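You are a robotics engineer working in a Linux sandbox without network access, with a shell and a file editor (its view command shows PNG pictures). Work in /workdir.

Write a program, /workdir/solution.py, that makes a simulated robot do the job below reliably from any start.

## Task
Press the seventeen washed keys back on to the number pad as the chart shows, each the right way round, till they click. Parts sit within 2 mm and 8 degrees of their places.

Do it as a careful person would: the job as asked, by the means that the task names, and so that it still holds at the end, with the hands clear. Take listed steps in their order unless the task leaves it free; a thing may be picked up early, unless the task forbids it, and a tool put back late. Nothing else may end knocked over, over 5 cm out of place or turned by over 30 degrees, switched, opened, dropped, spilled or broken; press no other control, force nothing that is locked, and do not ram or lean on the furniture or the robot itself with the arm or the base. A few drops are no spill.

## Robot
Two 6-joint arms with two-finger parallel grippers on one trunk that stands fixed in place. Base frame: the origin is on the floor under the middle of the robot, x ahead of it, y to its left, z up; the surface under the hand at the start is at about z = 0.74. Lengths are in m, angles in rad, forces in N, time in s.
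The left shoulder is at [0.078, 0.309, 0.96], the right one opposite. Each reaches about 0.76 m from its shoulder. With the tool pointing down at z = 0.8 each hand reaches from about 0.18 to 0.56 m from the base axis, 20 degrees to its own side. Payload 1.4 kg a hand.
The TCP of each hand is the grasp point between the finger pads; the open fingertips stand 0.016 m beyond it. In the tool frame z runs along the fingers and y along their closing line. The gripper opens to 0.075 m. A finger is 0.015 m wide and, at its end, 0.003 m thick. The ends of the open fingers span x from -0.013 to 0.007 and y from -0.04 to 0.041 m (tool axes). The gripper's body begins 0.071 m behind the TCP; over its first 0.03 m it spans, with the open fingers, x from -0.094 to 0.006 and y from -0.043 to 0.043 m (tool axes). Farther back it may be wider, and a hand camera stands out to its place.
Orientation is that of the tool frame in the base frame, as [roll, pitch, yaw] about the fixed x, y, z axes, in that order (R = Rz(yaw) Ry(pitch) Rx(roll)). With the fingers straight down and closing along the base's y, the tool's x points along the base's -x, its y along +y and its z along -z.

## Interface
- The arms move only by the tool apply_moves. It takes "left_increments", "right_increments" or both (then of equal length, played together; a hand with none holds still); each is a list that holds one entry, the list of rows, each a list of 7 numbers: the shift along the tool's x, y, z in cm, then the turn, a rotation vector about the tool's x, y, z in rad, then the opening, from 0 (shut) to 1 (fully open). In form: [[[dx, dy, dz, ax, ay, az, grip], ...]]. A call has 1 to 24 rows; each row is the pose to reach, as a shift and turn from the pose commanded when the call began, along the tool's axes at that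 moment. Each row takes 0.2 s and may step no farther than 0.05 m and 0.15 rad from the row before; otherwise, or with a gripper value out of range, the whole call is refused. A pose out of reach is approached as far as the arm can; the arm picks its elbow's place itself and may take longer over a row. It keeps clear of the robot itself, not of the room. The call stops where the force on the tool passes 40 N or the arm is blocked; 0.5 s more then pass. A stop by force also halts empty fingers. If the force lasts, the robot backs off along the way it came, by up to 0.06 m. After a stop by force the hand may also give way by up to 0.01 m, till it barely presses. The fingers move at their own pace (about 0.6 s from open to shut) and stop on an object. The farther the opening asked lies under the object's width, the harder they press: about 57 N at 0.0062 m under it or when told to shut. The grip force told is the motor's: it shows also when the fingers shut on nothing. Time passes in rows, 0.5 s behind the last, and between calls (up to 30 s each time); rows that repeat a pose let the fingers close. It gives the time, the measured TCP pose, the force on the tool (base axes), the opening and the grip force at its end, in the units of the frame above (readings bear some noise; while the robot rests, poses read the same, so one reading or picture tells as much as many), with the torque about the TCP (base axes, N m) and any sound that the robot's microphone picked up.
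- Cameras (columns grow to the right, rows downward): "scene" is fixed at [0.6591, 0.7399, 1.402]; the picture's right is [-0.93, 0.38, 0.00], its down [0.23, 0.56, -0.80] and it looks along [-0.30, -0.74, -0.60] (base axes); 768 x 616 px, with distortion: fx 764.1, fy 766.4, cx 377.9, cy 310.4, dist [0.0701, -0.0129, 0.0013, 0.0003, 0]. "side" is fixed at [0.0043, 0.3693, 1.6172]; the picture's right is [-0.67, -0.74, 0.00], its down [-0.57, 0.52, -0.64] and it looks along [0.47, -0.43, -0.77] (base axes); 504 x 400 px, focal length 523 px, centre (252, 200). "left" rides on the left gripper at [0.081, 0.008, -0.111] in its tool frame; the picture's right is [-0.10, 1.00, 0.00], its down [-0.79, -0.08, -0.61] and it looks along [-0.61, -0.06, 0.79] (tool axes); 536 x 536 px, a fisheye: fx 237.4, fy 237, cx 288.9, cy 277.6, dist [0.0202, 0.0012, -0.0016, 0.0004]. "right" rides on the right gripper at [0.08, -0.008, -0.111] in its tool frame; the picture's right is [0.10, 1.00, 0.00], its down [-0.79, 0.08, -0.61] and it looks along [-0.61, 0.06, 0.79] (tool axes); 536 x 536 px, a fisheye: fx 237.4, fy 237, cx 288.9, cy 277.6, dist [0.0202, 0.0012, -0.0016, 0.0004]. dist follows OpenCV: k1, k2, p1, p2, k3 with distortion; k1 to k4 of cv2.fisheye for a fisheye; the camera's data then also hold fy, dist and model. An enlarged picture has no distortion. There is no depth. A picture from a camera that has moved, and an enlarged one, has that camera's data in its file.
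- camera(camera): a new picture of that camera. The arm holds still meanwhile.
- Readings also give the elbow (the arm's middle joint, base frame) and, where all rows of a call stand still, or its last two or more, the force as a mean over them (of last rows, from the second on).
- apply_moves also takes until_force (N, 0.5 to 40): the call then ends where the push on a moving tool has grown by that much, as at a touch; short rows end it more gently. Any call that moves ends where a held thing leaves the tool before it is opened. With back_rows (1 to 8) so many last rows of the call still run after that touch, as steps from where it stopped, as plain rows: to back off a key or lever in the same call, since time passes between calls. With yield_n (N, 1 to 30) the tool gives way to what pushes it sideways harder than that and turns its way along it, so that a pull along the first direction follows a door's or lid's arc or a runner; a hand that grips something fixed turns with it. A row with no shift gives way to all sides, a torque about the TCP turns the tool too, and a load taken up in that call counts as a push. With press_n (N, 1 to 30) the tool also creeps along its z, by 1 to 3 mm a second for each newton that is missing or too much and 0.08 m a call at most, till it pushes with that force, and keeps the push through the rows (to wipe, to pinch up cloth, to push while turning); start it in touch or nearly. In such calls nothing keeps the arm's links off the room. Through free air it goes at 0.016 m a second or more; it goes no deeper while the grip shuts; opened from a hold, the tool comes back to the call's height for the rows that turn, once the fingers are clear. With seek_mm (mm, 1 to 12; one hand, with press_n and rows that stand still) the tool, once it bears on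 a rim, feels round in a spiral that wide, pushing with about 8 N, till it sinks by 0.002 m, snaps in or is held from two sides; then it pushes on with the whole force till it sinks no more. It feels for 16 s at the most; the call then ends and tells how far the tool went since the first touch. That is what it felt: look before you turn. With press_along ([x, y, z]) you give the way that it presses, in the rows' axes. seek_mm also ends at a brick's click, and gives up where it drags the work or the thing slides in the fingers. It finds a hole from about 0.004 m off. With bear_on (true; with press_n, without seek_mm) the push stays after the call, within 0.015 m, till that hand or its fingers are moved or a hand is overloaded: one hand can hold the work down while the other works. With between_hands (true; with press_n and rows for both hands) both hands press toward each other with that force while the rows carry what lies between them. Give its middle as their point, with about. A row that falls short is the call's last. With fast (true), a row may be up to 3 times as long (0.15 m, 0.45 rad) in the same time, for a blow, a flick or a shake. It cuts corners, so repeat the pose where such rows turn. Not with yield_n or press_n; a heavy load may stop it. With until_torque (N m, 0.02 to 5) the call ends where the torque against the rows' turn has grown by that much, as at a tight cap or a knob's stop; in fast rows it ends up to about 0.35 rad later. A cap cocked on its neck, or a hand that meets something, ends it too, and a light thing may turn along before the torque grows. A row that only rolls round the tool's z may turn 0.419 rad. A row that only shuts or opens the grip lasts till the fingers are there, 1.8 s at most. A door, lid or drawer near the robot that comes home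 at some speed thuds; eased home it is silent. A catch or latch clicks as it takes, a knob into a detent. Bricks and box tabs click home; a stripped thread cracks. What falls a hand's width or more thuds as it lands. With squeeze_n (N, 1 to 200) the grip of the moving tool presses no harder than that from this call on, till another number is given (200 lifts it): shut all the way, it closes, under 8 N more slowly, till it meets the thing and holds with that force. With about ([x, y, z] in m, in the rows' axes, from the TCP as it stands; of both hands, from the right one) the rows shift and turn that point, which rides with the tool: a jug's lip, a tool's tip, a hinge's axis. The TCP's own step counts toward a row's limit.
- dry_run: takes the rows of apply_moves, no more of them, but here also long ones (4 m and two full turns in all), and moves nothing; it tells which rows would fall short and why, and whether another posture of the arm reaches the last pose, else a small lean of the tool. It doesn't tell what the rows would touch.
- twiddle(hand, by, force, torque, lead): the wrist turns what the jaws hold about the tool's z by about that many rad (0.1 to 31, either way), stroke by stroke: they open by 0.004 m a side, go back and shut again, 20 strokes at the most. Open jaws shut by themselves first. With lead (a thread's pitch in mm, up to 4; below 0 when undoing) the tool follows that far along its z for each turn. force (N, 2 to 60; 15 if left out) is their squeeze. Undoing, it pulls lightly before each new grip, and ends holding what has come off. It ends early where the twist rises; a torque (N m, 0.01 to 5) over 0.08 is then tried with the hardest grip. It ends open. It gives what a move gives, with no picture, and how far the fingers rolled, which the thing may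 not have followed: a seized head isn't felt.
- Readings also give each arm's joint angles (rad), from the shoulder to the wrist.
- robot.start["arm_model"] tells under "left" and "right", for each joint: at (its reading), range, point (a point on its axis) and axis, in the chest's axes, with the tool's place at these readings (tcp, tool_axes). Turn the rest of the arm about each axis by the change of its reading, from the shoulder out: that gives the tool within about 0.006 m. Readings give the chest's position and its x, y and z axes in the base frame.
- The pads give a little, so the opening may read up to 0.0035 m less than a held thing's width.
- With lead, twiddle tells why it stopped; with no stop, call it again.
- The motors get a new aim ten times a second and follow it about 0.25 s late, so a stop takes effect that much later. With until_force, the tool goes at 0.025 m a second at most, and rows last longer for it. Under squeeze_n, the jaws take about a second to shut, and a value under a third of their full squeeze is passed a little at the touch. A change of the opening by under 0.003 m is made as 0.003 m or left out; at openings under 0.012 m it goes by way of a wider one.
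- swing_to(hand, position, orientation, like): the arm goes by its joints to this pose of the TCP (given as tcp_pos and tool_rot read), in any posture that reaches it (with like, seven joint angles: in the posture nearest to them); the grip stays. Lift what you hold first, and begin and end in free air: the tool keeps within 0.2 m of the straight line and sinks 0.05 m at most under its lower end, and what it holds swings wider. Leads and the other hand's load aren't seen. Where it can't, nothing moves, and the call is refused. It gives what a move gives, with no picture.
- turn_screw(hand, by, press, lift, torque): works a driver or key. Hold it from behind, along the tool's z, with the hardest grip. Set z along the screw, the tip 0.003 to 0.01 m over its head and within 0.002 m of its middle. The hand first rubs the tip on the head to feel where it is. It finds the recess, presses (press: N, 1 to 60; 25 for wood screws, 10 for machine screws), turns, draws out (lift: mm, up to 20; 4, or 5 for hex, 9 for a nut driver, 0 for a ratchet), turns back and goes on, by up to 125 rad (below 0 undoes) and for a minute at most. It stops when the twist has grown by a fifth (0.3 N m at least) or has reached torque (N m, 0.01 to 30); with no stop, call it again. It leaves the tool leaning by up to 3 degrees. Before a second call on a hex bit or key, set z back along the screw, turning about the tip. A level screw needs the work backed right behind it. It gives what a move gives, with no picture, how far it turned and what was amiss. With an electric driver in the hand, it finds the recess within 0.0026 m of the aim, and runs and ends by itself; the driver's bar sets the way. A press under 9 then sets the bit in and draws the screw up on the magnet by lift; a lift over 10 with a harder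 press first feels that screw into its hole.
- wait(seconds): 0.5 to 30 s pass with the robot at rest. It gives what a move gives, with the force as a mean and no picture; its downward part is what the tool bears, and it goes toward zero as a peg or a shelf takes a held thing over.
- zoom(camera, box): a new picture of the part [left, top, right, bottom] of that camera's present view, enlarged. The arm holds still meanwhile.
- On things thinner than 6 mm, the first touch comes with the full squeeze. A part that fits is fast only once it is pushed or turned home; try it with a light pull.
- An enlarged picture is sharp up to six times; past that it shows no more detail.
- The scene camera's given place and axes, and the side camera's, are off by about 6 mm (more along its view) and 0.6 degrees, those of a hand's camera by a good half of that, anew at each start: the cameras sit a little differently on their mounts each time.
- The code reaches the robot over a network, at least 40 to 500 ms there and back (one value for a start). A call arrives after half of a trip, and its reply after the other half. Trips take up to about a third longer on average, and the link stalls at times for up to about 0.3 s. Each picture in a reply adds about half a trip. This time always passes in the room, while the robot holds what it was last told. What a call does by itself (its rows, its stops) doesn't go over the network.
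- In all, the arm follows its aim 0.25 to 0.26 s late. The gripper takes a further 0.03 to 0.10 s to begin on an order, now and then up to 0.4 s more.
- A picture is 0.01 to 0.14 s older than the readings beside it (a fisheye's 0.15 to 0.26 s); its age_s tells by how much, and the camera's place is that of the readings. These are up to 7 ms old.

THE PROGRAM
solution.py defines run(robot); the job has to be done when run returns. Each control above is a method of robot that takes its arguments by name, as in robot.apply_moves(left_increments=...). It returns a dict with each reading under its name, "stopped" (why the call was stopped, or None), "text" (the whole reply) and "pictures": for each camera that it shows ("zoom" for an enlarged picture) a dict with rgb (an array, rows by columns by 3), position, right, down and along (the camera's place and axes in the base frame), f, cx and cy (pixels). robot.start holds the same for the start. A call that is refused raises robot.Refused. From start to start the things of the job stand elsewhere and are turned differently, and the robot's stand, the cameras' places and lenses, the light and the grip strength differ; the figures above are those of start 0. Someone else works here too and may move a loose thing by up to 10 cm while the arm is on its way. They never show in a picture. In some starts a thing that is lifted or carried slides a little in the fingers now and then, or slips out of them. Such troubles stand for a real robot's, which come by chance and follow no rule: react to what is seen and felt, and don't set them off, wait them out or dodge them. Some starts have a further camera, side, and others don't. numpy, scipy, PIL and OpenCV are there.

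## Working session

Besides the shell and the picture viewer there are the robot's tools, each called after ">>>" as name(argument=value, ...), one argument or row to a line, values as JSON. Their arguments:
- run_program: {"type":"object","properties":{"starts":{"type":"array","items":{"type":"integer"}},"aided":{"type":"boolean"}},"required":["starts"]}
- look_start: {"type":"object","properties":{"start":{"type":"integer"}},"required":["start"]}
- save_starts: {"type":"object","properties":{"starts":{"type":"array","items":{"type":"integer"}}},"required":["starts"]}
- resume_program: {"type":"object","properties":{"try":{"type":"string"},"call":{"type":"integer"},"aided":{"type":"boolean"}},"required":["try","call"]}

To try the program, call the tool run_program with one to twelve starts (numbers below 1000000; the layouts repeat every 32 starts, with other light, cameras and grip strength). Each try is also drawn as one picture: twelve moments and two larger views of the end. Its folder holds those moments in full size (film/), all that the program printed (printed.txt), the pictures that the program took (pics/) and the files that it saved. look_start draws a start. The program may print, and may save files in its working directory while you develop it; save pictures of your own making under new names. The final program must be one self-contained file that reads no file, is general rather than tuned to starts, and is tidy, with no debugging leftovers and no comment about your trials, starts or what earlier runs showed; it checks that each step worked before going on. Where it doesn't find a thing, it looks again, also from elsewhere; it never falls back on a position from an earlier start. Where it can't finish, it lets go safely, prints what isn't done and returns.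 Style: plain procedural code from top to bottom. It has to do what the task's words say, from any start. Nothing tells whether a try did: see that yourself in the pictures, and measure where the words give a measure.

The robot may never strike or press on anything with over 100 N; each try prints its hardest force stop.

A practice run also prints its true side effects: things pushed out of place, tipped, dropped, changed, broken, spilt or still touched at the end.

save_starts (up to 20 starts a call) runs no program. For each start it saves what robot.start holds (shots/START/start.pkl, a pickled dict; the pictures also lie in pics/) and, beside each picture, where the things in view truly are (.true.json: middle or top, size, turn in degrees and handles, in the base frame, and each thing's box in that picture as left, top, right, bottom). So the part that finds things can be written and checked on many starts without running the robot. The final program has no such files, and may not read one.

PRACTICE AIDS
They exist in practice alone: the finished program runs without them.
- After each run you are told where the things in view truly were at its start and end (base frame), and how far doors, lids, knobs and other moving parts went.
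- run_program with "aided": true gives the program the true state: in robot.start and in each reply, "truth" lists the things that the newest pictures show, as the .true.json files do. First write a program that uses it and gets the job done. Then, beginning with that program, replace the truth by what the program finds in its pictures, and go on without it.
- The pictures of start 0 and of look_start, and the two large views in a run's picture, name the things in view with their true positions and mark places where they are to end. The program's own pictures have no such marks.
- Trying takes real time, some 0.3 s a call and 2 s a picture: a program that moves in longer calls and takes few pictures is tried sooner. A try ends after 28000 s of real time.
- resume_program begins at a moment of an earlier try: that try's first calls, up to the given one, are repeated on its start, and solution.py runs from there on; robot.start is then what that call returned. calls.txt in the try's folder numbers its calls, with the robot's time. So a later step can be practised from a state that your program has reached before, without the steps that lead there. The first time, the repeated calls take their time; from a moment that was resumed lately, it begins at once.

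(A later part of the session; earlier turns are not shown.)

View /tmp/m.png

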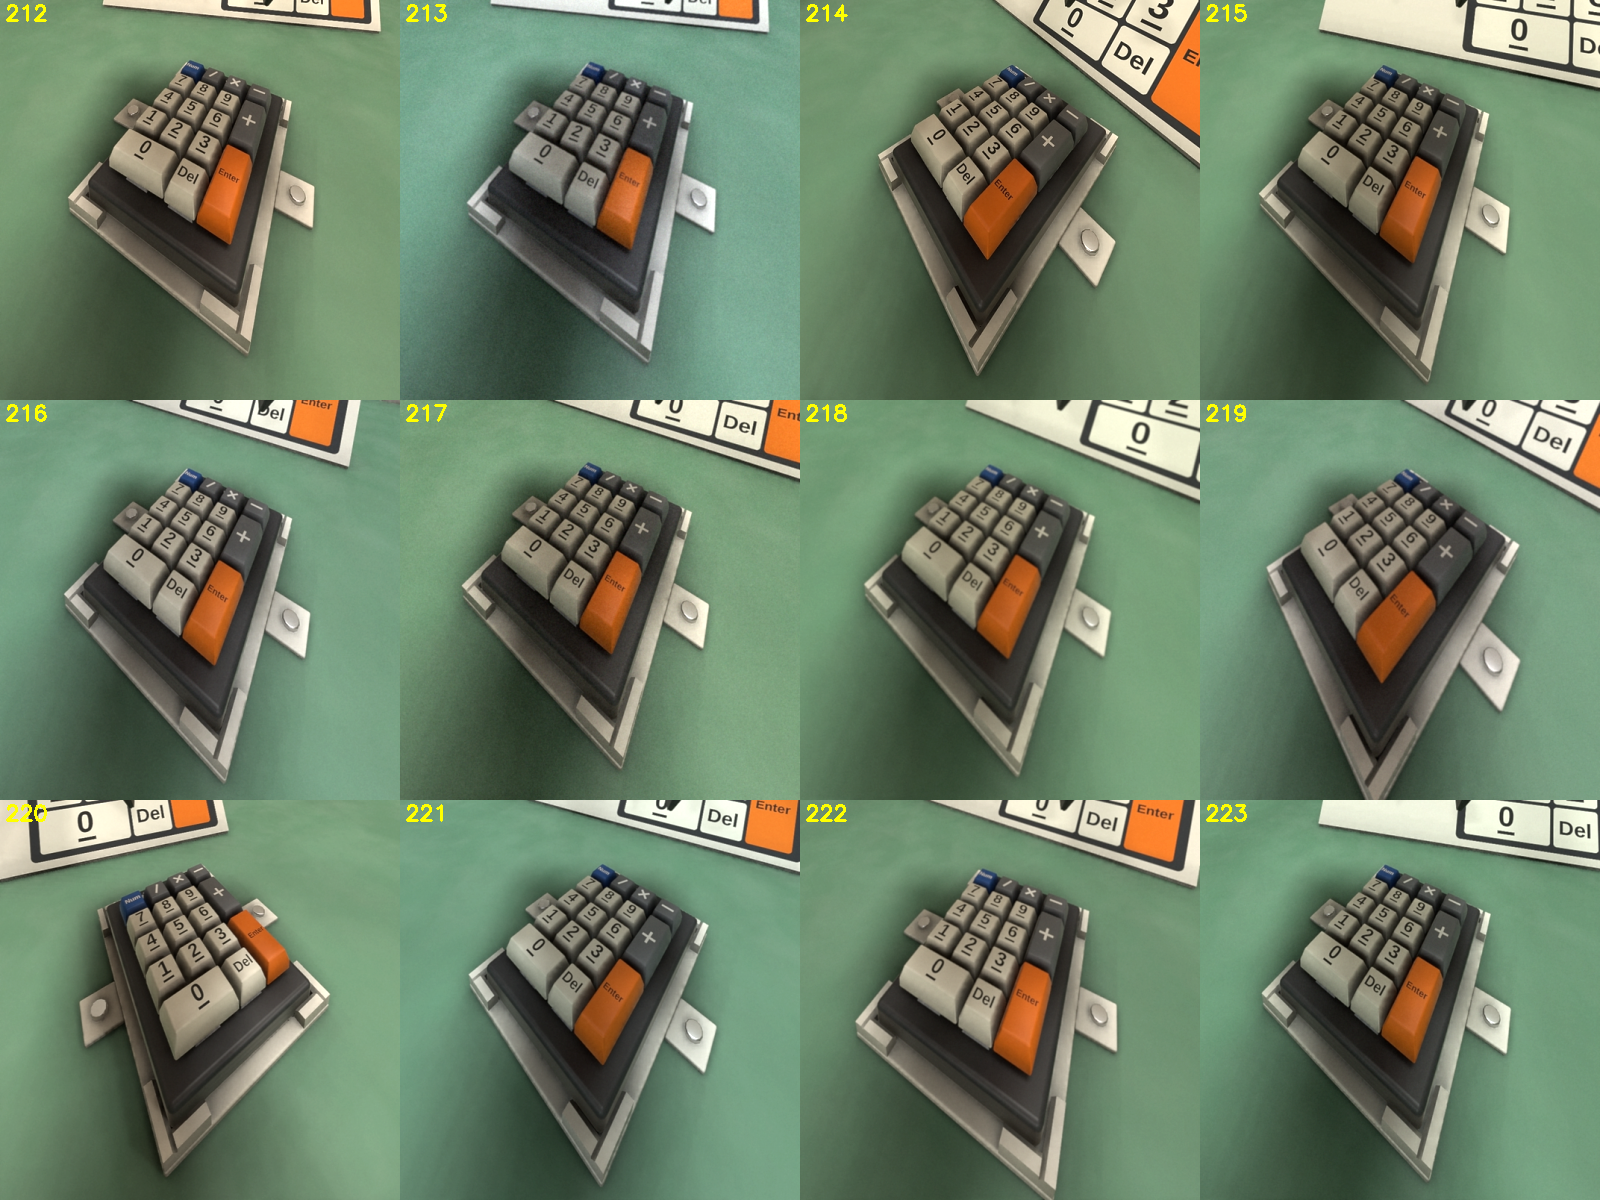

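```bash
cd /workdir && cmp solution.py old/final_v9.py && echo same && ls -la /tmp/m.png && ls runs | tail -15 && cat dev/last.py && sed -n 1,120p solution.py
```

```text
same
-rw-r--r-- 1 agent agent 2785043 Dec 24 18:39 /tmp/m.png
035_start209
035_start210
035_start211
036_start212
036_start213
036_start214
036_start215
036_start216
036_start217
036_start218
036_start219
036_start220
036_start221
036_start222
036_start223
import sys,glob,cv2,numpy as np,os
run=sys.argv[1]; back=int(sys.argv[2]) if len(sys.argv)>2 else 1
ims=[]
for d in sorted(glob.glob('/workdir/runs/%s_*'%run)):
    fs=sorted(glob.glob(d+'/pics/*.png'),key=lambda f:int(os.path.basename(f).split('_')[0]))
    im=cv2.imread(fs[-back]); h,w=im.shape[:2]
    im=cv2.rotate(im,cv2.ROTATE_180)
    im=cv2.resize(im,(400,400),interpolation=cv2.INTER_AREA)
    im=np.clip(im*(255/np.percentile(im,99.7)),0,255).astype(np.uint8)
    cv2.putText(im,d.split('start')[1],(5,20),0,.7,(0,255,255),2); ims.append(im)
while len(ims)%4: ims.append(ims[0]*0)
cv2.imwrite('/tmp/m.png',np.vstack([np.hstack(ims[i:i+4]) for i in range(0,len(ims),4)]))
"""Put the seventeen keys back on the number pad.

The arms' readings are only roughly right, so each arm is calibrated against the pad with its own hand camera,
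and every key is taken and set on its stem by sight. Poses are 4 x 4 matrices in a world frame that is fixed by
the first sight of the pad. The frames of the pad and of a key have x to the right and y up, as they are read.
A twist is a shift and a rotation vector, both along the world's axes.
"""
import functools
import itertools

import cv2
import numpy as np
from scipy.spatial import ConvexHull
from scipy.spatial.transform import Rotation

MM = 0.001
DEG = np.pi / 180
UP = np.array([0.0, 0.0, 1.0])
BENCH_Z = 0.74

# The chart: row and column of each key's middle, its width and height in key places, and its colour.
CHART = {
    "Num": (0, 0, 1, 1, "blue"), "/": (0, 1, 1, 1, "grey"), "x": (0, 2, 1, 1, "grey"), "-": (0, 3, 1, 1, "grey"),
    "7": (1, 0, 1, 1, "white"), "8": (1, 1, 1, 1, "white"), "9": (1, 2, 1, 1, "white"),
    "4": (2, 0, 1, 1, "white"), "5": (2, 1, 1, 1, "white"), "6": (2, 2, 1, 1, "white"), "+": (1.5, 3, 1, 2, "grey"),
    "1": (3, 0, 1, 1, "white"), "2": (3, 1, 1, 1, "white"), "3": (3, 2, 1, 1, "white"),
    "0": (4, 0.5, 2, 1, "white"), "Del": (4, 2, 1, 1, "white"), "Enter": (3.5, 3, 1, 2, "orange"),
}
# Quarter turns after which a key looks the same.
SAME_AFTER = {"/": 2, "-": 2, "+": 2, "x": 1}
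PITCH = 19.05 * MM
# Heights over the bench: the middle of a stem, its top, and the underside of a key that has clicked home.
STEM_Z = 27.5 * MM
STEM_TOP = 29.3 * MM
SEAT_Z = 25.7 * MM
# Half width, half length and height of the pad in its holder, with its keys on.
PAD_BOX = np.array([50, 68, 40]) * MM
# The same of the holder with the bare pad, and of the bar that its two screw tabs form.
HOLDER_BOXES = np.array([(50, 68, 20), (70, 14, 6)]) * MM
# A square key is the hull of three rings of balls: their distance from its middle and their height.
KEY_RINGS = np.array([(8.05, 0.95), (7.88, 5.9), (5.95, 13.1)]) * MM
KEY_ROUNDING = 0.95 * MM
KEY_HEIGHT = 14.05 * MM
LEGEND_Z = 14.45 * MM
# Turns that lay a standing key on a sloping side, or on its top.
FALLEN_TILTS = np.array([(105, 0, 0), (0, 105, 0), (180, 0, 0)]) * DEG
# Sections of a finger in the tool frame: z, least and greatest x, thickness, in mm.
FINGER_SECTIONS = [(16, -4, 6, 2), (-9, -25, 6.5, 6), (-60, -70, 7, 29)]
FINGERTIP = np.array([5.6, 0.9, 15.6]) * MM
# The point between the fingertips' corners that are lowest when the hand leans forward.
PINCH = np.array([6, 0, 16]) * MM
FULL_GAP = 0.075

# Outlines of the printed legends in tenths of a mm from the middle of the key's top; "|" begins a new loop.
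FIGURE_BAR = "-30,-55 30,-55 30,-44 -30,-44"
LEGENDS = {
    "0": "-3,51 -14,48 -21,40 -25,27 -26,8 -24,-5 -19,-16 -12,-23 0,-25 12,-22 20,-14 24,0 25,19 23,33 17,44 9,50 | "
         "-3,41 2,40 7,38 9,33 11,24 9,-4 6,-11 1,-14 -5,-13 -9,-10 -12,3 -11,30 -8,38",
    "1": "-5,51 -24,38 -24,28 -8,38 -6,38 -5,-13 -7,-14 -24,-15 -25,-24 26,-25 27,-24 27,-15 11,-15 9,-13 9,51",
    "2": "-16,48 -24,41 -27,33 -26,30 -13,29 -9,38 -5,40 0,40 5,39 7,36 9,27 3,18 -15,3 -23,-7 -28,-15 -28,-25 "
         "24,-25 24,-13 -10,-13 -5,-5 14,10 20,18 24,27 24,35 21,42 14,48 6,51 -7,51",
    "3": "-3,52 -13,50 -20,46 -24,40 -27,32 -13,31 -9,38 -3,40 2,40 7,37 9,32 8,25 2,20 -8,19 -9,9 3,7 8,5 11,0 "
         "10,-9 5,-13 -2,-14 -9,-11 -14,-3 -27,-4 -28,-6 -24,-15 -18,-21 -9,-25 2,-25 10,-24 17,-21 21,-17 24,-12 "
         "26,-2 24,5 18,10 9,14 16,17 20,21 23,26 24,32 22,41 16,47 8,51",
    "4": "17,52 2,50 -30,0 -30,-7 -28,-10 4,-10 6,-12 5,-23 8,-26 19,-25 19,-11 28,-10 30,-8 30,0 27,1 22,1 19,3 "
         "19,50 | 5,35 5,2 3,1 -17,2 -17,4 3,35",
    "5": "-23,51 -26,10 -12,10 -5,14 2,14 6,12 10,9 12,-1 9,-9 2,-14 -8,-13 -14,-5 -27,-6 -26,-12 -22,-18 -13,-23 "
         "2,-25 12,-23 20,-17 24,-9 26,-2 24,12 18,21 11,25 0,26 -11,22 -10,39 -9,41 21,41 22,51",
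    "6": "-1,51 -13,48 -21,40 -26,24 -26,7 -24,-7 -18,-18 -8,-24 3,-25 12,-23 20,-17 24,-9 26,1 22,14 19,18 13,22 "
         "5,23 -1,23 -6,21 -11,16 -13,17 -11,30 -9,35 -4,39 4,40 11,33 23,36 20,43 16,47 8,51 | -3,13 2,13 7,11 "
         "11,4 11,-3 10,-9 7,-12 3,-14 -6,-13 -9,-9 -11,-4 -12,2 -10,7 -7,11",
    "7": "25,51 -27,51 -27,41 -26,40 10,40 11,38 -2,19 -11,1 -15,-16 -15,-25 0,-25 1,-10 6,5 12,18 25,40",
    "8": "1,52 -11,50 -17,48 -22,43 -25,34 -25,28 -23,24 -13,15 -21,10 -25,5 -27,-1 -26,-11 -22,-18 -17,-21 -4,-25 "
         "9,-24 18,-20 24,-13 26,-5 25,2 23,8 12,15 19,20 23,25 24,30 23,40 15,48 | -5,10 4,10 10,4 12,-1 11,-8 "
         "6,-14 -5,-15 -11,-10 -12,-4 -12,2 -10,7 | 3,42 6,40 9,37 9,27 5,21 -3,20 -7,22 -10,26 -10,36 -6,41",
    "9": "1,52 -10,50 -18,46 -23,40 -26,31 -26,22 -25,15 -21,9 -17,5 -5,2 3,4 10,9 12,8 9,-6 3,-13 0,-14 -7,-13 "
         "-13,-6 -25,-9 -23,-15 -19,-20 -8,-25 4,-25 15,-19 22,-10 25,4 25,24 21,39 14,48 | -3,41 2,41 6,38 9,35 "
         "10,29 11,23 9,18 4,14 0,12 -8,15 -12,23 -12,29 -10,36 -7,39",
    "/": "12,42 10,39 -25,-35 -24,-37 -13,-42 -8,-36 25,35 24,37",
    "x": "-26,36 -35,25 -12,2 -12,0 -35,-24 -36,-26 -25,-36 0,-11 24,-35 26,-35 36,-25 12,1 35,24 35,27 25,36 0,11 "
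         "-24,35",
    "-": "-44,6 -44,-5 -42,-8 42,-8 44,-6 44,6 42,8 -42,8",
    "+": "6,44 -6,44 -8,43 -8,8 -42,7 -44,6 -44,-6 -43,-8 -8,-9 -8,-40 -6,-44 6,-44 8,-43 8,-10 8,-8 42,-8 44,-6 "
         "44,6 42,7 8,8 8,42",
    "Num": "-52,17 -53,-17 -48,-18 -47,-17 -46,6 -33,-16 -31,-18 -24,-18 -24,17 -30,16 -30,-8 -44,16 | 7,9 1,8 0,-8 "
           "-1,-11 -4,-13 -8,-12 -9,-10 -10,8 -16,9 -17,-10 -14,-16 -6,-18 0,-14 2,-18 7,-18 | 15,9 15,-17 22,-17 "
           "22,0 24,3 26,4 29,4 30,1 31,-17 36,-18 37,-17 38,0 41,4 44,4 46,1 46,-17 53,-17 53,1 52,6 49,9 43,9 "
           "37,5 32,9 26,9 23,6 21,9",
    "Del": "-51,24 -51,-25 -28,-25 -16,-20 -9,-12 -7,-2 -8,9 -13,17 -18,21 -26,24 | -40,17 -26,16 -22,13 -18,8 "
           "-17,0 -18,-7 -21,-13 -25,-16 -32,-18 -40,-18 -41,-16 -41,15 | 15,13 7,11 2,5 0,-3 0,-13 3,-19 8,-23 "
           "14,-25 22,-25 29,-21 32,-16 25,-15 21,-19 15,-19 11,-16 9,-9 11,-8 33,-8 33,-1 31,5 28,10 22,13 | 9,0 "
           "13,7 18,8 23,5 25,-1 23,-2 10,-2 | 43,27 42,25 42,-24 50,-25 51,-23 51,25 50,27",
    "Enter": "-32,16 -55,15 -55,-14 -31,-14 -31,-10 -47,-10 -49,-8 -48,-1 -34,-1 -33,1 -34,3 -48,4 -49,11 -47,12 "
             "-33,12 -32,13 | -8,9 -15,9 -19,6 -21,9 -25,9 -25,-14 -20,-13 -19,2 -15,5 -12,4 -10,2 -10,-13 -5,-13 "
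             "-5,4 | 5,15 1,9 -1,9 -1,7 2,4 2,-12 5,-14 10,-14 12,-12 7,-8 7,3 8,5 11,6 12,8 8,10 7,14 | 24,10 20,8 "
             "17,5 15,2 15,-5 19,-12 22,-14 27,-15 32,-13 35,-9 31,-8 28,-11 25,-11 22,-9 21,-5 35,-4 36,0 33,7 "
             "29,9 | 21,2 23,5 26,6 29,5 30,1 29,0 23,0 | 53,10 50,10 48,7 45,9 41,8 41,-12 42,-14 47,-13 47,1 50,5 "
             "54,6",
}


# ---------------------------------------------------------------- geometry

def rotation(vector):
    return cv2.Rodrigues(np.asarray(vector, float))[0]


def frame(axes=None, origin=(0, 0, 0)):
    pose = np.eye(4)
    pose[:3, :3] = np.eye(3) if axes is None else axes
    pose[:3, 3] = origin
    return pose


def inverse(pose):
    return frame(pose[:3, :3].T, -pose[:3, :3].T @ pose[:3, 3])


def placed(pose, points):
    return np.asarray(points, float) @ pose[:3, :3].T + pose[:3, 3]
```

>>> run_program(
  starts=[224,225,226,227,228,229,230,231],
)

```text
start 224: the program ran to its end; ended at 1872 s after 902 calls; force stops 0; side effects: none; picture: runs/037_start224/film.png
truly, at the start (base frame, m): blue key middle [0.481, -0.258, 0.747], turned -112.0 degrees; grey key middle [0.385, 0.198, 0.747], turned -81.0 degrees; grey key middle [0.489, 0.206, 0.747], turned -91.0 degrees; grey key middle [0.545, 0.21, 0.747], turned -62.0 degrees; white key middle [0.314, -0.128, 0.747], turned -107.0 degrees; white key middle [0.602, 0.057, 0.747], turned -128.0 degrees; white key middle [0.609, -0.242, 0.747], turned -104.0 degrees; grey key middle [0.382, 0.242, 0.747], turned -94.0 degrees; white key middle [0.662, -0.21, 0.747], turned -150.0 degrees; white key middle [0.549, 0.263, 0.747], turned -65.0 degrees; white key middle [0.46, 0.084, 0.747], turned -74.0 degrees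; white key middle [0.479, -0.393, 0.747], turned -82.0 degrees; white key middle [0.456, -0.176, 0.747], turned -98.0 degrees; white key middle [0.386, -0.05, 0.747], turned -38.0 degrees; orange key middle [0.386, -0.236, 0.747], turned -95.0 degrees; white key middle [0.377, -0.285, 0.747], turned -14.0 degrees
truly, at the end (base frame, m): blue key middle [0.532, -0.001, 0.772], turned -90.0 degrees; grey key middle [0.532, -0.02, 0.772], turned -90.0 degrees; grey key middle [0.532, -0.039, 0.772], turned -90.0 degrees; grey key middle [0.532, -0.058, 0.772], turned -90.0 degrees; white key middle [0.513, -0.001, 0.772], turned -90.0 degrees; white key middle [0.512, -0.02, 0.772], turned -90.0 degrees; white key middle [0.512, -0.039, 0.772], turned -90.0 degrees; grey key middle [0.503, -0.058, 0.772], turned -90.0 degrees; white key middle [0.493, -0.001, 0.772], turned -90.0 degrees; white key middle [0.493, -0.02, 0.772], turned -90.0 degrees; white key middle [0.493, -0.039, 0.772], turned -90.0 degrees; white key middle [0.474, -0.001, 0.772], turned -90.0 degrees; white key middle [0.474, -0.02, 0.772], turned -90.0 degrees; white key middle [0.474, -0.039, 0.772], turned -90.0 degrees; orange key middle [0.465, -0.058, 0.772], turned -90.0 degrees; white key middle [0.455, -0.011, 0.772], turned -90.0 degrees
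All seventeen keys are home.

start 225: the program ran to its end; ended at 2086 s after 840 calls; force stops 0; side effects: none; picture: runs/037_start225/film.png
truly, at the start (base frame, m): blue key middle [0.376, -0.145, 0.747], turned -73.0 degrees; grey key middle [0.507, 0.238, 0.747], turned -84.0 degrees; grey key middle [0.337, 0.234, 0.747], turned -78.0 degrees; grey key middle [0.618, 0.206, 0.747], turned -50.0 degrees; white key middle [0.509, -0.189, 0.747], turned -77.0 degrees; white key middle [0.555, 0.192, 0.747], turned -139.0 degrees; white key middle [0.655, -0.253, 0.747], turned -97.0 degrees; grey key middle [0.491, 0.321, 0.747], turned -64.0 degrees; white key middle [0.61, -0.212, 0.747], turned -119.0 degrees; white key middle [0.369, 0.326, 0.747], turned -122.0 degrees; white key middle [0.396, 0.12, 0.747], turned -76.0 degrees; white key middle [0.475, -0.286, 0.747], turned -60.0 degrees; white key middle [0.574, -0.121, 0.747], turned -62.0 degrees; white key middle [0.433, -0.169, 0.747], turned -54.0 degrees; orange key middle [0.367, -0.201, 0.747], turned -108.0 degrees; white key middle [0.401, -0.1, 0.747], turned -7.0 degrees
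truly, at the end (base frame, m): blue key middle [0.532, 0.048, 0.772], turned -90.0 degrees; grey key middle [0.532, 0.029, 0.772], turned -90.0 degrees; grey key middle [0.532, 0.01, 0.772], turned -90.0 degrees; grey key middle [0.532, -0.009, 0.772], turned -90.0 degrees; white key middle [0.513, 0.048, 0.772], turned -90.0 degrees; white key middle [0.513, 0.029, 0.772], turned -90.0 degrees; white key middle [0.513, 0.01, 0.772], turned -90.0 degrees; grey key middle [0.503, -0.009, 0.772], turned -90.0 degrees; white key middle [0.494, 0.048, 0.772], turned -90.0 degrees; white key middle [0.494, 0.029, 0.772], turned -90.0 degrees; white key middle [0.494, 0.01, 0.772], turned -90.0 degrees; white key middle [0.475, 0.048, 0.772], turned -90.0 degrees; white key middle [0.475, 0.029, 0.772], turned -91.0 degrees; white key middle [0.475, 0.01, 0.772], turned -90.0 degrees; orange key middle [0.465, -0.009, 0.772], turned -90.0 degrees; white key middle [0.456, 0.039, 0.772], turned -90.0 degrees
A move was cut short: stopped in row 7 (left hand): the held thing left the tool; the commanded pose is now the measured one
Looking for the + key again.
Looking for the 0 key again.
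All seventeen keys are home.

start 226: the program ran to its end; ended at 1675 s after 895 calls; force stops 0; side effects: none; picture: runs/037_start226/film.png
truly, at the start (base frame, m): blue key middle [0.364, -0.131, 0.747], turned -113.0 degrees; grey key middle [0.362, 0.091, 0.747], turned -86.0 degrees; grey key middle [0.361, 0.177, 0.747], turned -105.0 degrees; grey key middle [0.506, 0.176, 0.747], turned -78.0 degrees; white key middle [0.382, -0.065, 0.747], turned -55.0 degrees; white key middle [0.548, 0.104, 0.747], turned -81.0 degrees; white key middle [0.524, -0.389, 0.747], turned -42.0 degrees; grey key middle [0.425, 0.168, 0.747], turned -79.0 degrees; white key middle [0.564, -0.258, 0.747], turned -123.0 degrees; white key middle [0.303, 0.146, 0.747], turned -127.0 degrees; white key middle [0.492, 0.136, 0.747], turned -54.0 degrees; white key middle [0.392, -0.327, 0.747], turned -95.0 degrees; white key middle [0.446, -0.165, 0.747], turned -104.0 degrees; white key middle [0.555, -0.187, 0.747], turned -32.0 degrees; orange key middle [0.497, -0.349, 0.747], turned -89.0 degrees; white key middle [0.39, -0.176, 0.747], turned 25.0 degrees
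truly, at the end (base frame, m): blue key middle [0.532, -0.002, 0.772], turned -90.0 degrees; grey key middle [0.532, -0.021, 0.772], turned -89.0 degrees; grey key middle [0.532, -0.04, 0.772], turned -90.0 degrees; grey key middle [0.532, -0.059, 0.772], turned -90.0 degrees; white key middle [0.513, -0.002, 0.772], turned -89.0 degrees; white key middle [0.513, -0.021, 0.772], turned -90.0 degrees; white key middle [0.513, -0.04, 0.772], turned -89.0 degrees; grey key middle [0.503, -0.059, 0.772], turned -90.0 degrees; white key middle [0.494, -0.002, 0.772], turned -90.0 degrees; white key middle [0.494, -0.021, 0.772], turned -90.0 degrees; white key middle [0.494, -0.04, 0.772], turned -90.0 degrees; white key middle [0.475, -0.002, 0.772], turned -90.0 degrees; white key middle [0.475, -0.021, 0.772], turned -90.0 degrees; white key middle [0.475, -0.04, 0.772], turned -90.0 degrees; orange key middle [0.465, -0.059, 0.772], turned -90.0 degrees; white key middle [0.456, -0.012, 0.772], turned -90.0 degrees
All seventeen keys are home.

start 227: the program ran to its end; ended at 1613 s after 840 calls; force stops 0; side effects: none; picture: runs/037_start227/film.png
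truly, at the start (base frame, m): blue key middle [0.541, -0.197, 0.747], turned -75.0 degrees; grey key middle [0.427, 0.027, 0.747], turned -53.0 degrees; grey key middle [0.43, 0.085, 0.747], turned -90.0 degrees; grey key middle [0.531, 0.136, 0.747], turned -54.0 degrees; white key middle [0.387, -0.159, 0.747], turned -80.0 degrees; white key middle [0.53, 0.029, 0.747], turned -127.0 degrees; white key middle [0.569, -0.4, 0.747], turned -66.0 degrees; grey key middle [0.599, 0.24, 0.747], turned -98.0 degrees; white key middle [0.603, -0.197, 0.747], turned -140.0 degrees; white key middle [0.499, 0.239, 0.747], turned -97.0 degrees; white key middle [0.592, 0.043, 0.747], turned -53.0 degrees; white key middle [0.599, -0.443, 0.747], turned -89.0 degrees; white key middle [0.586, -0.266, 0.747], turned -99.0 degrees; white key middle [0.462, -0.217, 0.747], turned -55.0 degrees; orange key middle [0.44, -0.296, 0.747], turned -89.0 degrees; white key middle [0.544, -0.345, 0.747], turned 18.0 degrees
truly, at the end (base frame, m): blue key middle [0.582, -0.052, 0.772], turned -90.0 degrees; grey key middle [0.582, -0.071, 0.772], turned -89.0 degrees; grey key middle [0.582, -0.09, 0.772], turned -90.0 degrees; grey key middle [0.582, -0.109, 0.772], turned -90.0 degrees; white key middle [0.563, -0.052, 0.772], turned -90.0 degrees; white key middle [0.563, -0.071, 0.772], turned -90.0 degrees; white key middle [0.563, -0.09, 0.772], turned -90.0 degrees; grey key middle [0.553, -0.109, 0.772], turned -90.0 degrees; white key middle [0.544, -0.052, 0.772], turned -90.0 degrees; white key middle [0.544, -0.071, 0.772], turned -90.0 degrees; white key middle [0.543, -0.09, 0.772], turned -90.0 degrees; white key middle [0.524, -0.052, 0.772], turned -90.0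 degrees; white key middle [0.524, -0.071, 0.772], turned -90.0 degrees; white key middle [0.524, -0.09, 0.772], turned -90.0 degrees; orange key middle [0.515, -0.109, 0.772], turned -90.0 degrees; white key middle [0.505, -0.061, 0.772], turned -90.0 degrees
All seventeen keys are home.

start 228: the program ran to its end; ended at 1678 s after 914 calls; force stops 0; side effects: none; picture: runs/037_start228/film.png
truly, at the start (base frame, m): blue key middle [0.319, -0.257, 0.747], turned -78.0 degrees; grey key middle [0.502, 0.132, 0.747], turned -49.0 degrees; grey key middle [0.426, 0.128, 0.747], turned -78.0 degrees; grey key middle [0.509, -0.012, 0.747], turned -29.0 degrees; white key middle [0.482, -0.33, 0.747], turned -118.0 degrees; white key middle [0.509, 0.071, 0.747], turned -94.0 degrees; white key middle [0.609, -0.388, 0.747], turned -98.0 degrees; grey key middle [0.597, 0.217, 0.747], turned -108.0 degrees; white key middle [0.645, -0.333, 0.747], turned 19.0 degrees; white key middle [0.304, 0.176, 0.747], turned -99.0 degrees; white key middle [0.462, 0.073, 0.747], turned -34.0 degrees; white key middle [0.424, -0.385, 0.747], turned -73.0 degrees; white key middle [0.56, -0.271, 0.747], turned -79.0 degrees; white key middle [0.385, -0.281, 0.747], turned -67.0 degrees; orange key middle [0.493, -0.431, 0.747], turned -113.0 degrees; white key middle [0.46, -0.236, 0.747], turned -7.0 degrees
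truly, at the end (base frame, m): blue key middle [0.532, -0.101, 0.772], turned -90.0 degrees; grey key middle [0.532, -0.12, 0.772], turned -90.0 degrees; grey key middle [0.532, -0.139, 0.772], turned -90.0 degrees; grey key middle [0.532, -0.158, 0.772], turned -90.0 degrees; white key middle [0.513, -0.101, 0.772], turned -90.0 degrees; white key middle [0.513, -0.12, 0.772], turned -90.0 degrees; white key middle [0.513, -0.139, 0.772], turned -90.0 degrees; grey key middle [0.503, -0.158, 0.772], turned -90.0 degrees; white key middle [0.494, -0.101, 0.772], turned -90.0 degrees; white key middle [0.494, -0.12, 0.772], turned -90.0 degrees; white key middle [0.494, -0.139, 0.772], turned -90.0 degrees; white key middle [0.475, -0.101, 0.772], turned -90.0 degrees; white key middle [0.475, -0.12, 0.772], turned -90.0 degrees; white key middle [0.475, -0.139, 0.772], turned -90.0 degrees; orange key middle [0.465, -0.158, 0.772], turned -90.0 degrees; white key middle [0.456, -0.111, 0.772], turned -90.0 degrees
Looking for the / key again.
All seventeen keys are home.

start 229: the program ran to its end; ended at 1659 s after 882 calls; force stops 0; side effects: none; picture: runs/037_start229/film.png
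truly, at the start (base frame, m): blue key middle [0.504, -0.231, 0.747], turned -129.0 degrees; grey key middle [0.551, 0.112, 0.747], turned -64.0 degrees; grey key middle [0.449, 0.086, 0.747], turned -46.0 degrees; grey key middle [0.494, 0.124, 0.747], turned -82.0 degrees; white key middle [0.452, -0.181, 0.747], turned -82.0 degrees; white key middle [0.625, 0.053, 0.747], turned -81.0 degrees; white key middle [0.549, -0.447, 0.747], turned -94.0 degrees; grey key middle [0.56, 0.16, 0.747], turned -104.0 degrees; white key middle [0.572, -0.242, 0.747], turned -138.0 degrees; white key middle [0.5, 0.185, 0.747], turned -102.0 degrees; white key middle [0.431, 0.037, 0.747], turned -70.0 degrees; white key middle [0.592, -0.408, 0.747], turned -81.0 degrees; white key middle [0.487, -0.285, 0.747], turned -41.0 degrees; white key middle [0.63, -0.21, 0.747], turned -33.0 degrees; orange key middle [0.434, -0.358, 0.747], turned -49.0 degrees; white key middle [0.538, -0.338, 0.747], turned 10.0 degrees
truly, at the end (base frame, m): blue key middle [0.582, -0.101, 0.772], turned -90.0 degrees; grey key middle [0.582, -0.12, 0.772], turned -89.0 degrees; grey key middle [0.582, -0.139, 0.772], turned -89.0 degrees; grey key middle [0.582, -0.158, 0.772], turned -90.0 degrees; white key middle [0.563, -0.101, 0.772], turned -90.0 degrees; white key middle [0.563, -0.12, 0.772], turned -90.0 degrees; white key middle [0.563, -0.139, 0.772], turned -90.0 degrees; grey key middle [0.553, -0.158, 0.772], turned -90.0 degrees; white key middle [0.544, -0.101, 0.772], turned -90.0 degrees; white key middle [0.544, -0.12, 0.772], turned -90.0 degrees; white key middle [0.544, -0.139, 0.772], turned -90.0 degrees; white key middle [0.524, -0.101, 0.772], turned -90.0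 degrees; white key middle [0.524, -0.12, 0.772], turned -90.0 degrees; white key middle [0.524, -0.139, 0.772], turned -90.0 degrees; orange key middle [0.515, -0.158, 0.772], turned -90.0 degrees; white key middle [0.505, -0.11, 0.772], turned -90.0 degrees
Looking for the 8 key again.
All seventeen keys are home.

start 230: the program ran to its end; ended at 1712 s after 820 calls; force stops 0; side effects: none; picture: runs/037_start230/film.png
truly, at the start (base frame, m): blue key middle [0.31, -0.129, 0.747], turned -133.0 degrees; grey key middle [0.6, 0.145, 0.747], turned -76.0 degrees; grey key middle [0.31, 0.185, 0.747], turned -50.0 degrees; grey key middle [0.566, 0.203, 0.747], turned -30.0 degrees; white key middle [0.437, -0.146, 0.747], turned -85.0 degrees; white key middle [0.431, 0.176, 0.747], turned -102.0 degrees; white key middle [0.51, -0.227, 0.747], turned -79.0 degrees; grey key middle [0.368, 0.148, 0.747], turned -125.0 degrees; white key middle [0.461, -0.252, 0.747], turned 168.0 degrees; white key middle [0.508, 0.179, 0.747], turned -95.0 degrees; white key middle [0.388, 0.101, 0.747], turned -32.0 degrees; white key middle [0.404, -0.303, 0.747], turned -88.0 degrees; white key middle [0.531, -0.129, 0.747], turned -52.0 degrees; white key middle [0.383, -0.178, 0.747], turned -64.0 degrees; orange key middle [0.385, -0.36, 0.747], turned -97.0 degrees; white key middle [0.606, -0.154, 0.747], turned -14.0 degrees
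truly, at the end (base frame, m): blue key middle [0.532, -0.001, 0.772], turned -90.0 degrees; grey key middle [0.532, -0.02, 0.772], turned -90.0 degrees; grey key middle [0.532, -0.039, 0.772], turned -90.0 degrees; grey key middle [0.532, -0.058, 0.772], turned -90.0 degrees; white key middle [0.513, -0.001, 0.772], turned -91.0 degrees; white key middle [0.513, -0.02, 0.772], turned -90.0 degrees; white key middle [0.513, -0.039, 0.772], turned -90.0 degrees; grey key middle [0.503, -0.058, 0.772], turned -90.0 degrees; white key middle [0.494, -0.001, 0.772], turned -90.0 degrees; white key middle [0.494, -0.02, 0.772], turned -90.0 degrees; white key middle [0.494, -0.039, 0.772], turned -91.0 degrees; white key middle [0.475, -0.001, 0.772], turned -90.0 degrees; white key middle [0.475, -0.02, 0.772], turned -90.0 degrees; white key middle [0.475, -0.039, 0.772], turned -90.0 degrees; orange key middle [0.465, -0.058, 0.772], turned -90.0 degrees; white key middle [0.456, -0.011, 0.772], turned -90.0 degrees
All seventeen keys are home.

start 231: the program ran to its end; ended at 1674 s after 760 calls; force stops 0; side effects: none; picture: runs/037_start231/film.png
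truly, at the start (base frame, m): blue key middle [0.506, -0.262, 0.747], turned -117.0 degrees; grey key middle [0.395, 0.212, 0.747], turned -42.0 degrees; grey key middle [0.326, 0.175, 0.747], turned -60.0 degrees; grey key middle [0.474, 0.083, 0.747], turned -53.0 degrees; white key middle [0.491, -0.147, 0.747], turned -88.0 degrees; white key middle [0.541, 0.141, 0.747], turned -101.0 degrees; white key middle [0.561, -0.332, 0.747], turned -59.0 degrees; grey key middle [0.544, 0.259, 0.747], turned -62.0 degrees; white key middle [0.443, -0.255, 0.747], turned -88.0 degrees; white key middle [0.374, 0.294, 0.747], turned -88.0 degrees; white key middle [0.547, 0.072, 0.747], turned -93.0 degrees; white key middle [0.413, -0.312, 0.747], turned -64.0 degrees; white key middle [0.614, -0.125, 0.747], turned 21.0 degrees; white key middle [0.375, -0.191, 0.747], turned -51.0 degrees; orange key middle [0.445, -0.381, 0.747], turned -88.0 degrees; white key middle [0.555, -0.166, 0.747], turned -32.0 degrees
truly, at the end (base frame, m): blue key middle [0.532, -0.002, 0.772], turned -91.0 degrees; grey key middle [0.532, -0.021, 0.772], turned -90.0 degrees; grey key middle [0.532, -0.04, 0.772], turned -90.0 degrees; grey key middle [0.532, -0.059, 0.772], turned -90.0 degrees; white key middle [0.513, -0.002, 0.772], turned -91.0 degrees; white key middle [0.513, -0.021, 0.772], turned -90.0 degrees; white key middle [0.513, -0.04, 0.772], turned -91.0 degrees; grey key middle [0.503, -0.059, 0.772], turned -91.0 degrees; white key middle [0.494, -0.001, 0.772], turned -91.0 degrees; white key middle [0.494, -0.02, 0.772], turned -90.0 degrees; white key middle [0.494, -0.04, 0.772], turned -90.0 degrees; white key middle [0.475, -0.001, 0.772], turned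 -91.0 degrees; white key middle [0.475, -0.02, 0.772], turned -91.0 degrees; white key middle [0.475, -0.039, 0.772], turned -91.0 degrees; orange key middle [0.465, -0.058, 0.772], turned -90.0 degrees; white key middle [0.456, -0.011, 0.772], turned -91.0 degrees
All seventeen keys are home.
```

```bash
cd /workdir && python dev/last.py 037 && cp /tmp/m.png /tmp/end037.png; for d in runs/035_* runs/036_* runs/037_*; do echo "== $d: $(sort $d/printed.txt | uniq -c | cut -c1-130 | tr '\n' ';')"; done; cmp solution.py old/final_v9.py && echo same; grep -nE "open\(|pickle|imread|imwrite|truth|np\.load|np\.save" solution.py; grep -nE "Looking for" -B14 -A25 solution.py | head -120
```

```text
== runs/035_start200:       1 All seventeen keys are home.;
== runs/035_start201:       1 A move was cut short: stopped in row 12 (right hand): the held thing left the tool; the commanded pose is now the measured;      1 All seventeen keys are home.;      2 Looking for the 1 key again.;
== runs/035_start202:       1 All seventeen keys are home.;
== runs/035_start203:       1 All seventeen keys are home.;      1 Looking for the 6 key again.;
== runs/035_start204:       1 A move was cut short: stopped in row 9 (left hand): the arm was blocked; the commanded pose is now the measured one;      1 All seventeen keys are home.;
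== runs/035_start205:       1 A move was cut short: stopped in row 9 (right hand): the held thing left the tool; the commanded pose is now the measured ;      1 All seventeen keys are home.;      1 Looking for the Enter key again.;
== runs/035_start206:       1 All seventeen keys are home.;
== runs/035_start207:       1 All seventeen keys are home.;
== runs/035_start208:       1 A move was cut short: stopped in row 9 (left hand): the held thing left the tool; the commanded pose is now the measured o;      1 All seventeen keys are home.;
== runs/035_start209:       1 All seventeen keys are home.;
== runs/035_start210:       1 All seventeen keys are home.;
== runs/035_start211:       1 A move was cut short: stopped in row 16 (right hand): the held thing left the tool; the commanded pose is now the measured;      1 All seventeen keys are home.;      1 Looking for the / key again.;      1 Looking for the 2 key again.;
== runs/036_start212:       1 All seventeen keys are home.;      1 Looking for the - key again.;
== runs/036_start213:       1 A move was cut short: stopped in row 6 (right hand): the held thing left the tool; the commanded pose is now the measured ;      1 All seventeen keys are home.;      2 Looking for the 4 key again.;      1 Looking for the 6 key again.;
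== runs/036_start214:       1 All seventeen keys are home.;
== runs/036_start215:       1 All seventeen keys are home.;
== runs/036_start216:       1 All seventeen keys are home.;
== runs/036_start217:       1 All seventeen keys are home.;
== runs/036_start218:       3 A move was cut short: stopped in row 9 (right hand): the arm was blocked; the commanded pose is now the measured one;      1 All seventeen keys are home.;
== runs/036_start219:       1 A move was cut short: stopped in row 9 (left hand): the held thing left the tool; the commanded pose is now the measured o;      1 All seventeen keys are home.;      2 Looking for the 4 key again.;
== runs/036_start220:       1 All seventeen keys are home.;
== runs/036_start221:       3 A move was cut short: stopped in row 9 (left hand): the arm was blocked; the commanded pose is now the measured one;      1 A move was cut short: stopped in row 9 (right hand): the arm was blocked; the commanded pose is now the measured one;      1 All seventeen keys are home.;
== runs/036_start222:       1 All seventeen keys are home.;      1 Looking for the - key again.;
== runs/036_start223:       1 All seventeen keys are home.;
== runs/037_start224:       1 All seventeen keys are home.;
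== runs/037_start225:       1 A move was cut short: stopped in row 7 (left hand): the held thing left the tool; the commanded pose is now the measured o;      1 All seventeen keys are home.;      1 Looking for the + key again.;      1 Looking for the 0 key again.;
== runs/037_start226:       1 All seventeen keys are home.;
== runs/037_start227:       1 All seventeen keys are home.;
== runs/037_start228:       1 All seventeen keys are home.;      1 Looking for the / key again.;
== runs/037_start229:       1 All seventeen keys are home.;      1 Looking for the 8 key again.;
== runs/037_start230:       1 All seventeen keys are home.;
== runs/037_start231:       1 All seventeen keys are home.;
same
1661-    if sunk and pose[2, 3] > BENCH_Z:
1662-        lower(arm, PINCH, placed(tool, PINCH)[2] + 3 * MM - sunk)
1663-    arm["held"] = inverse(squared(grip))
1664-    set_gap(arm, 0, squeeze_n=SQUEEZE)
1665-    lift(arm, 0.024 + sunk)
1666-    if not holds(arm):
1667-        return False
1668-    set_aside(job, arm, name, squared(grip), pose)
1669-    job["loose"].pop(name, None)
1670-    return True
1671-
1672-
1673-def find_again(job, name):
1674-    """Look for a lost key where it was last seen, then on the pad, then all over the bench."""
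1675:    print(f"Looking for the {name} key again.")
1676-    for _ in range(3):
1677-        near = job["last seen"].get(name, job["pad"][:3, 3]) * [1, 1, 0] + UP * BENCH_Z
1678-        if not over_pad(job, near, 0):
1679-            survey(job, near, 0.0, name)
1680-        if name in known_keys(job) or not (job["pad before"] and clear_pad(job, name)):
1681-            break
1682-    search(job, [name], near)
1683-
1684-
1685-def press_home(job, name):
1686-    """Press a key that is on its stem with the shut fingertips."""
1687-    seat, top = seat_of(job, name), UP * (KEY_HEIGHT + 1 * MM)
1688-    tools = [seat @ frame(axes, top - axes @ PINCH) for axes in (tool_axes(np.pi / 2, lean) for lean in SEATING_LEANS)]
1689-    arm, tool = min(itertools.product(job["arms"], tools), key=lambda choice: strain(*choice))
1690-    if travel(job, arm, shifted(tool, UP * 0.016), 0) and sight_seat(job, arm, name, 10 * MM):
1691-        go(arm, shifted(tool, UP * 5 * MM), stride=0.003)
1692-        line_up(arm, PINCH, placed(seat_of(job, name), top), 0.8 * MM)
1693-        arm["heard"] = ""
1694-        lower(arm, PINCH, placed(seat, top)[2])
1695-        if bear_down(arm, PINCH, (16, 24, 32)):
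1696-            job["clicked"].add(name)
1697-        job["pressed"].add(name)
1698-        lift(arm, 0.016)
1699-    check_pad(job, arm)
1700-
```

View /tmp/end037.png

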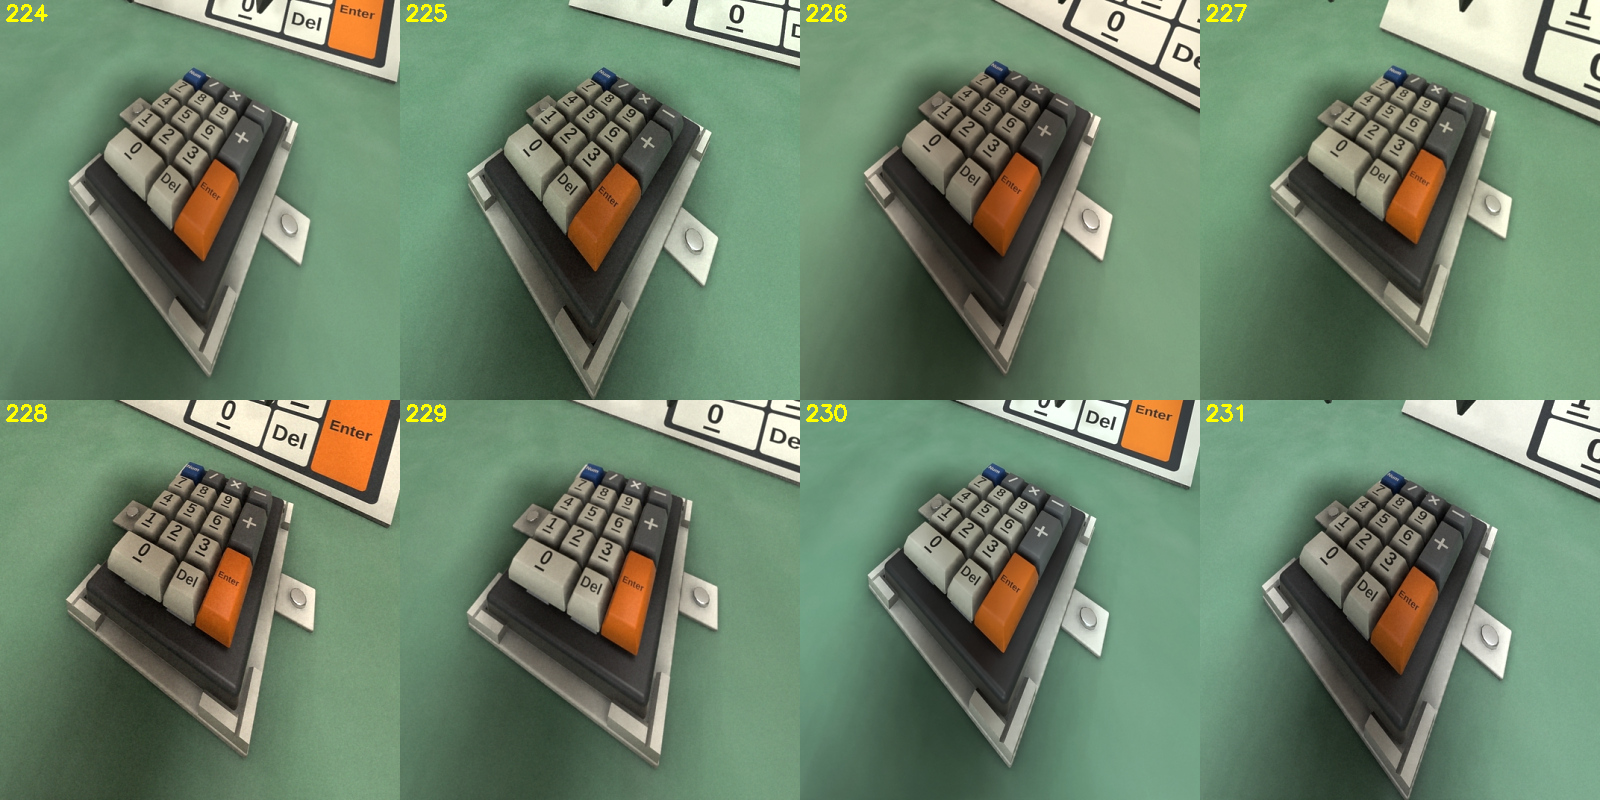

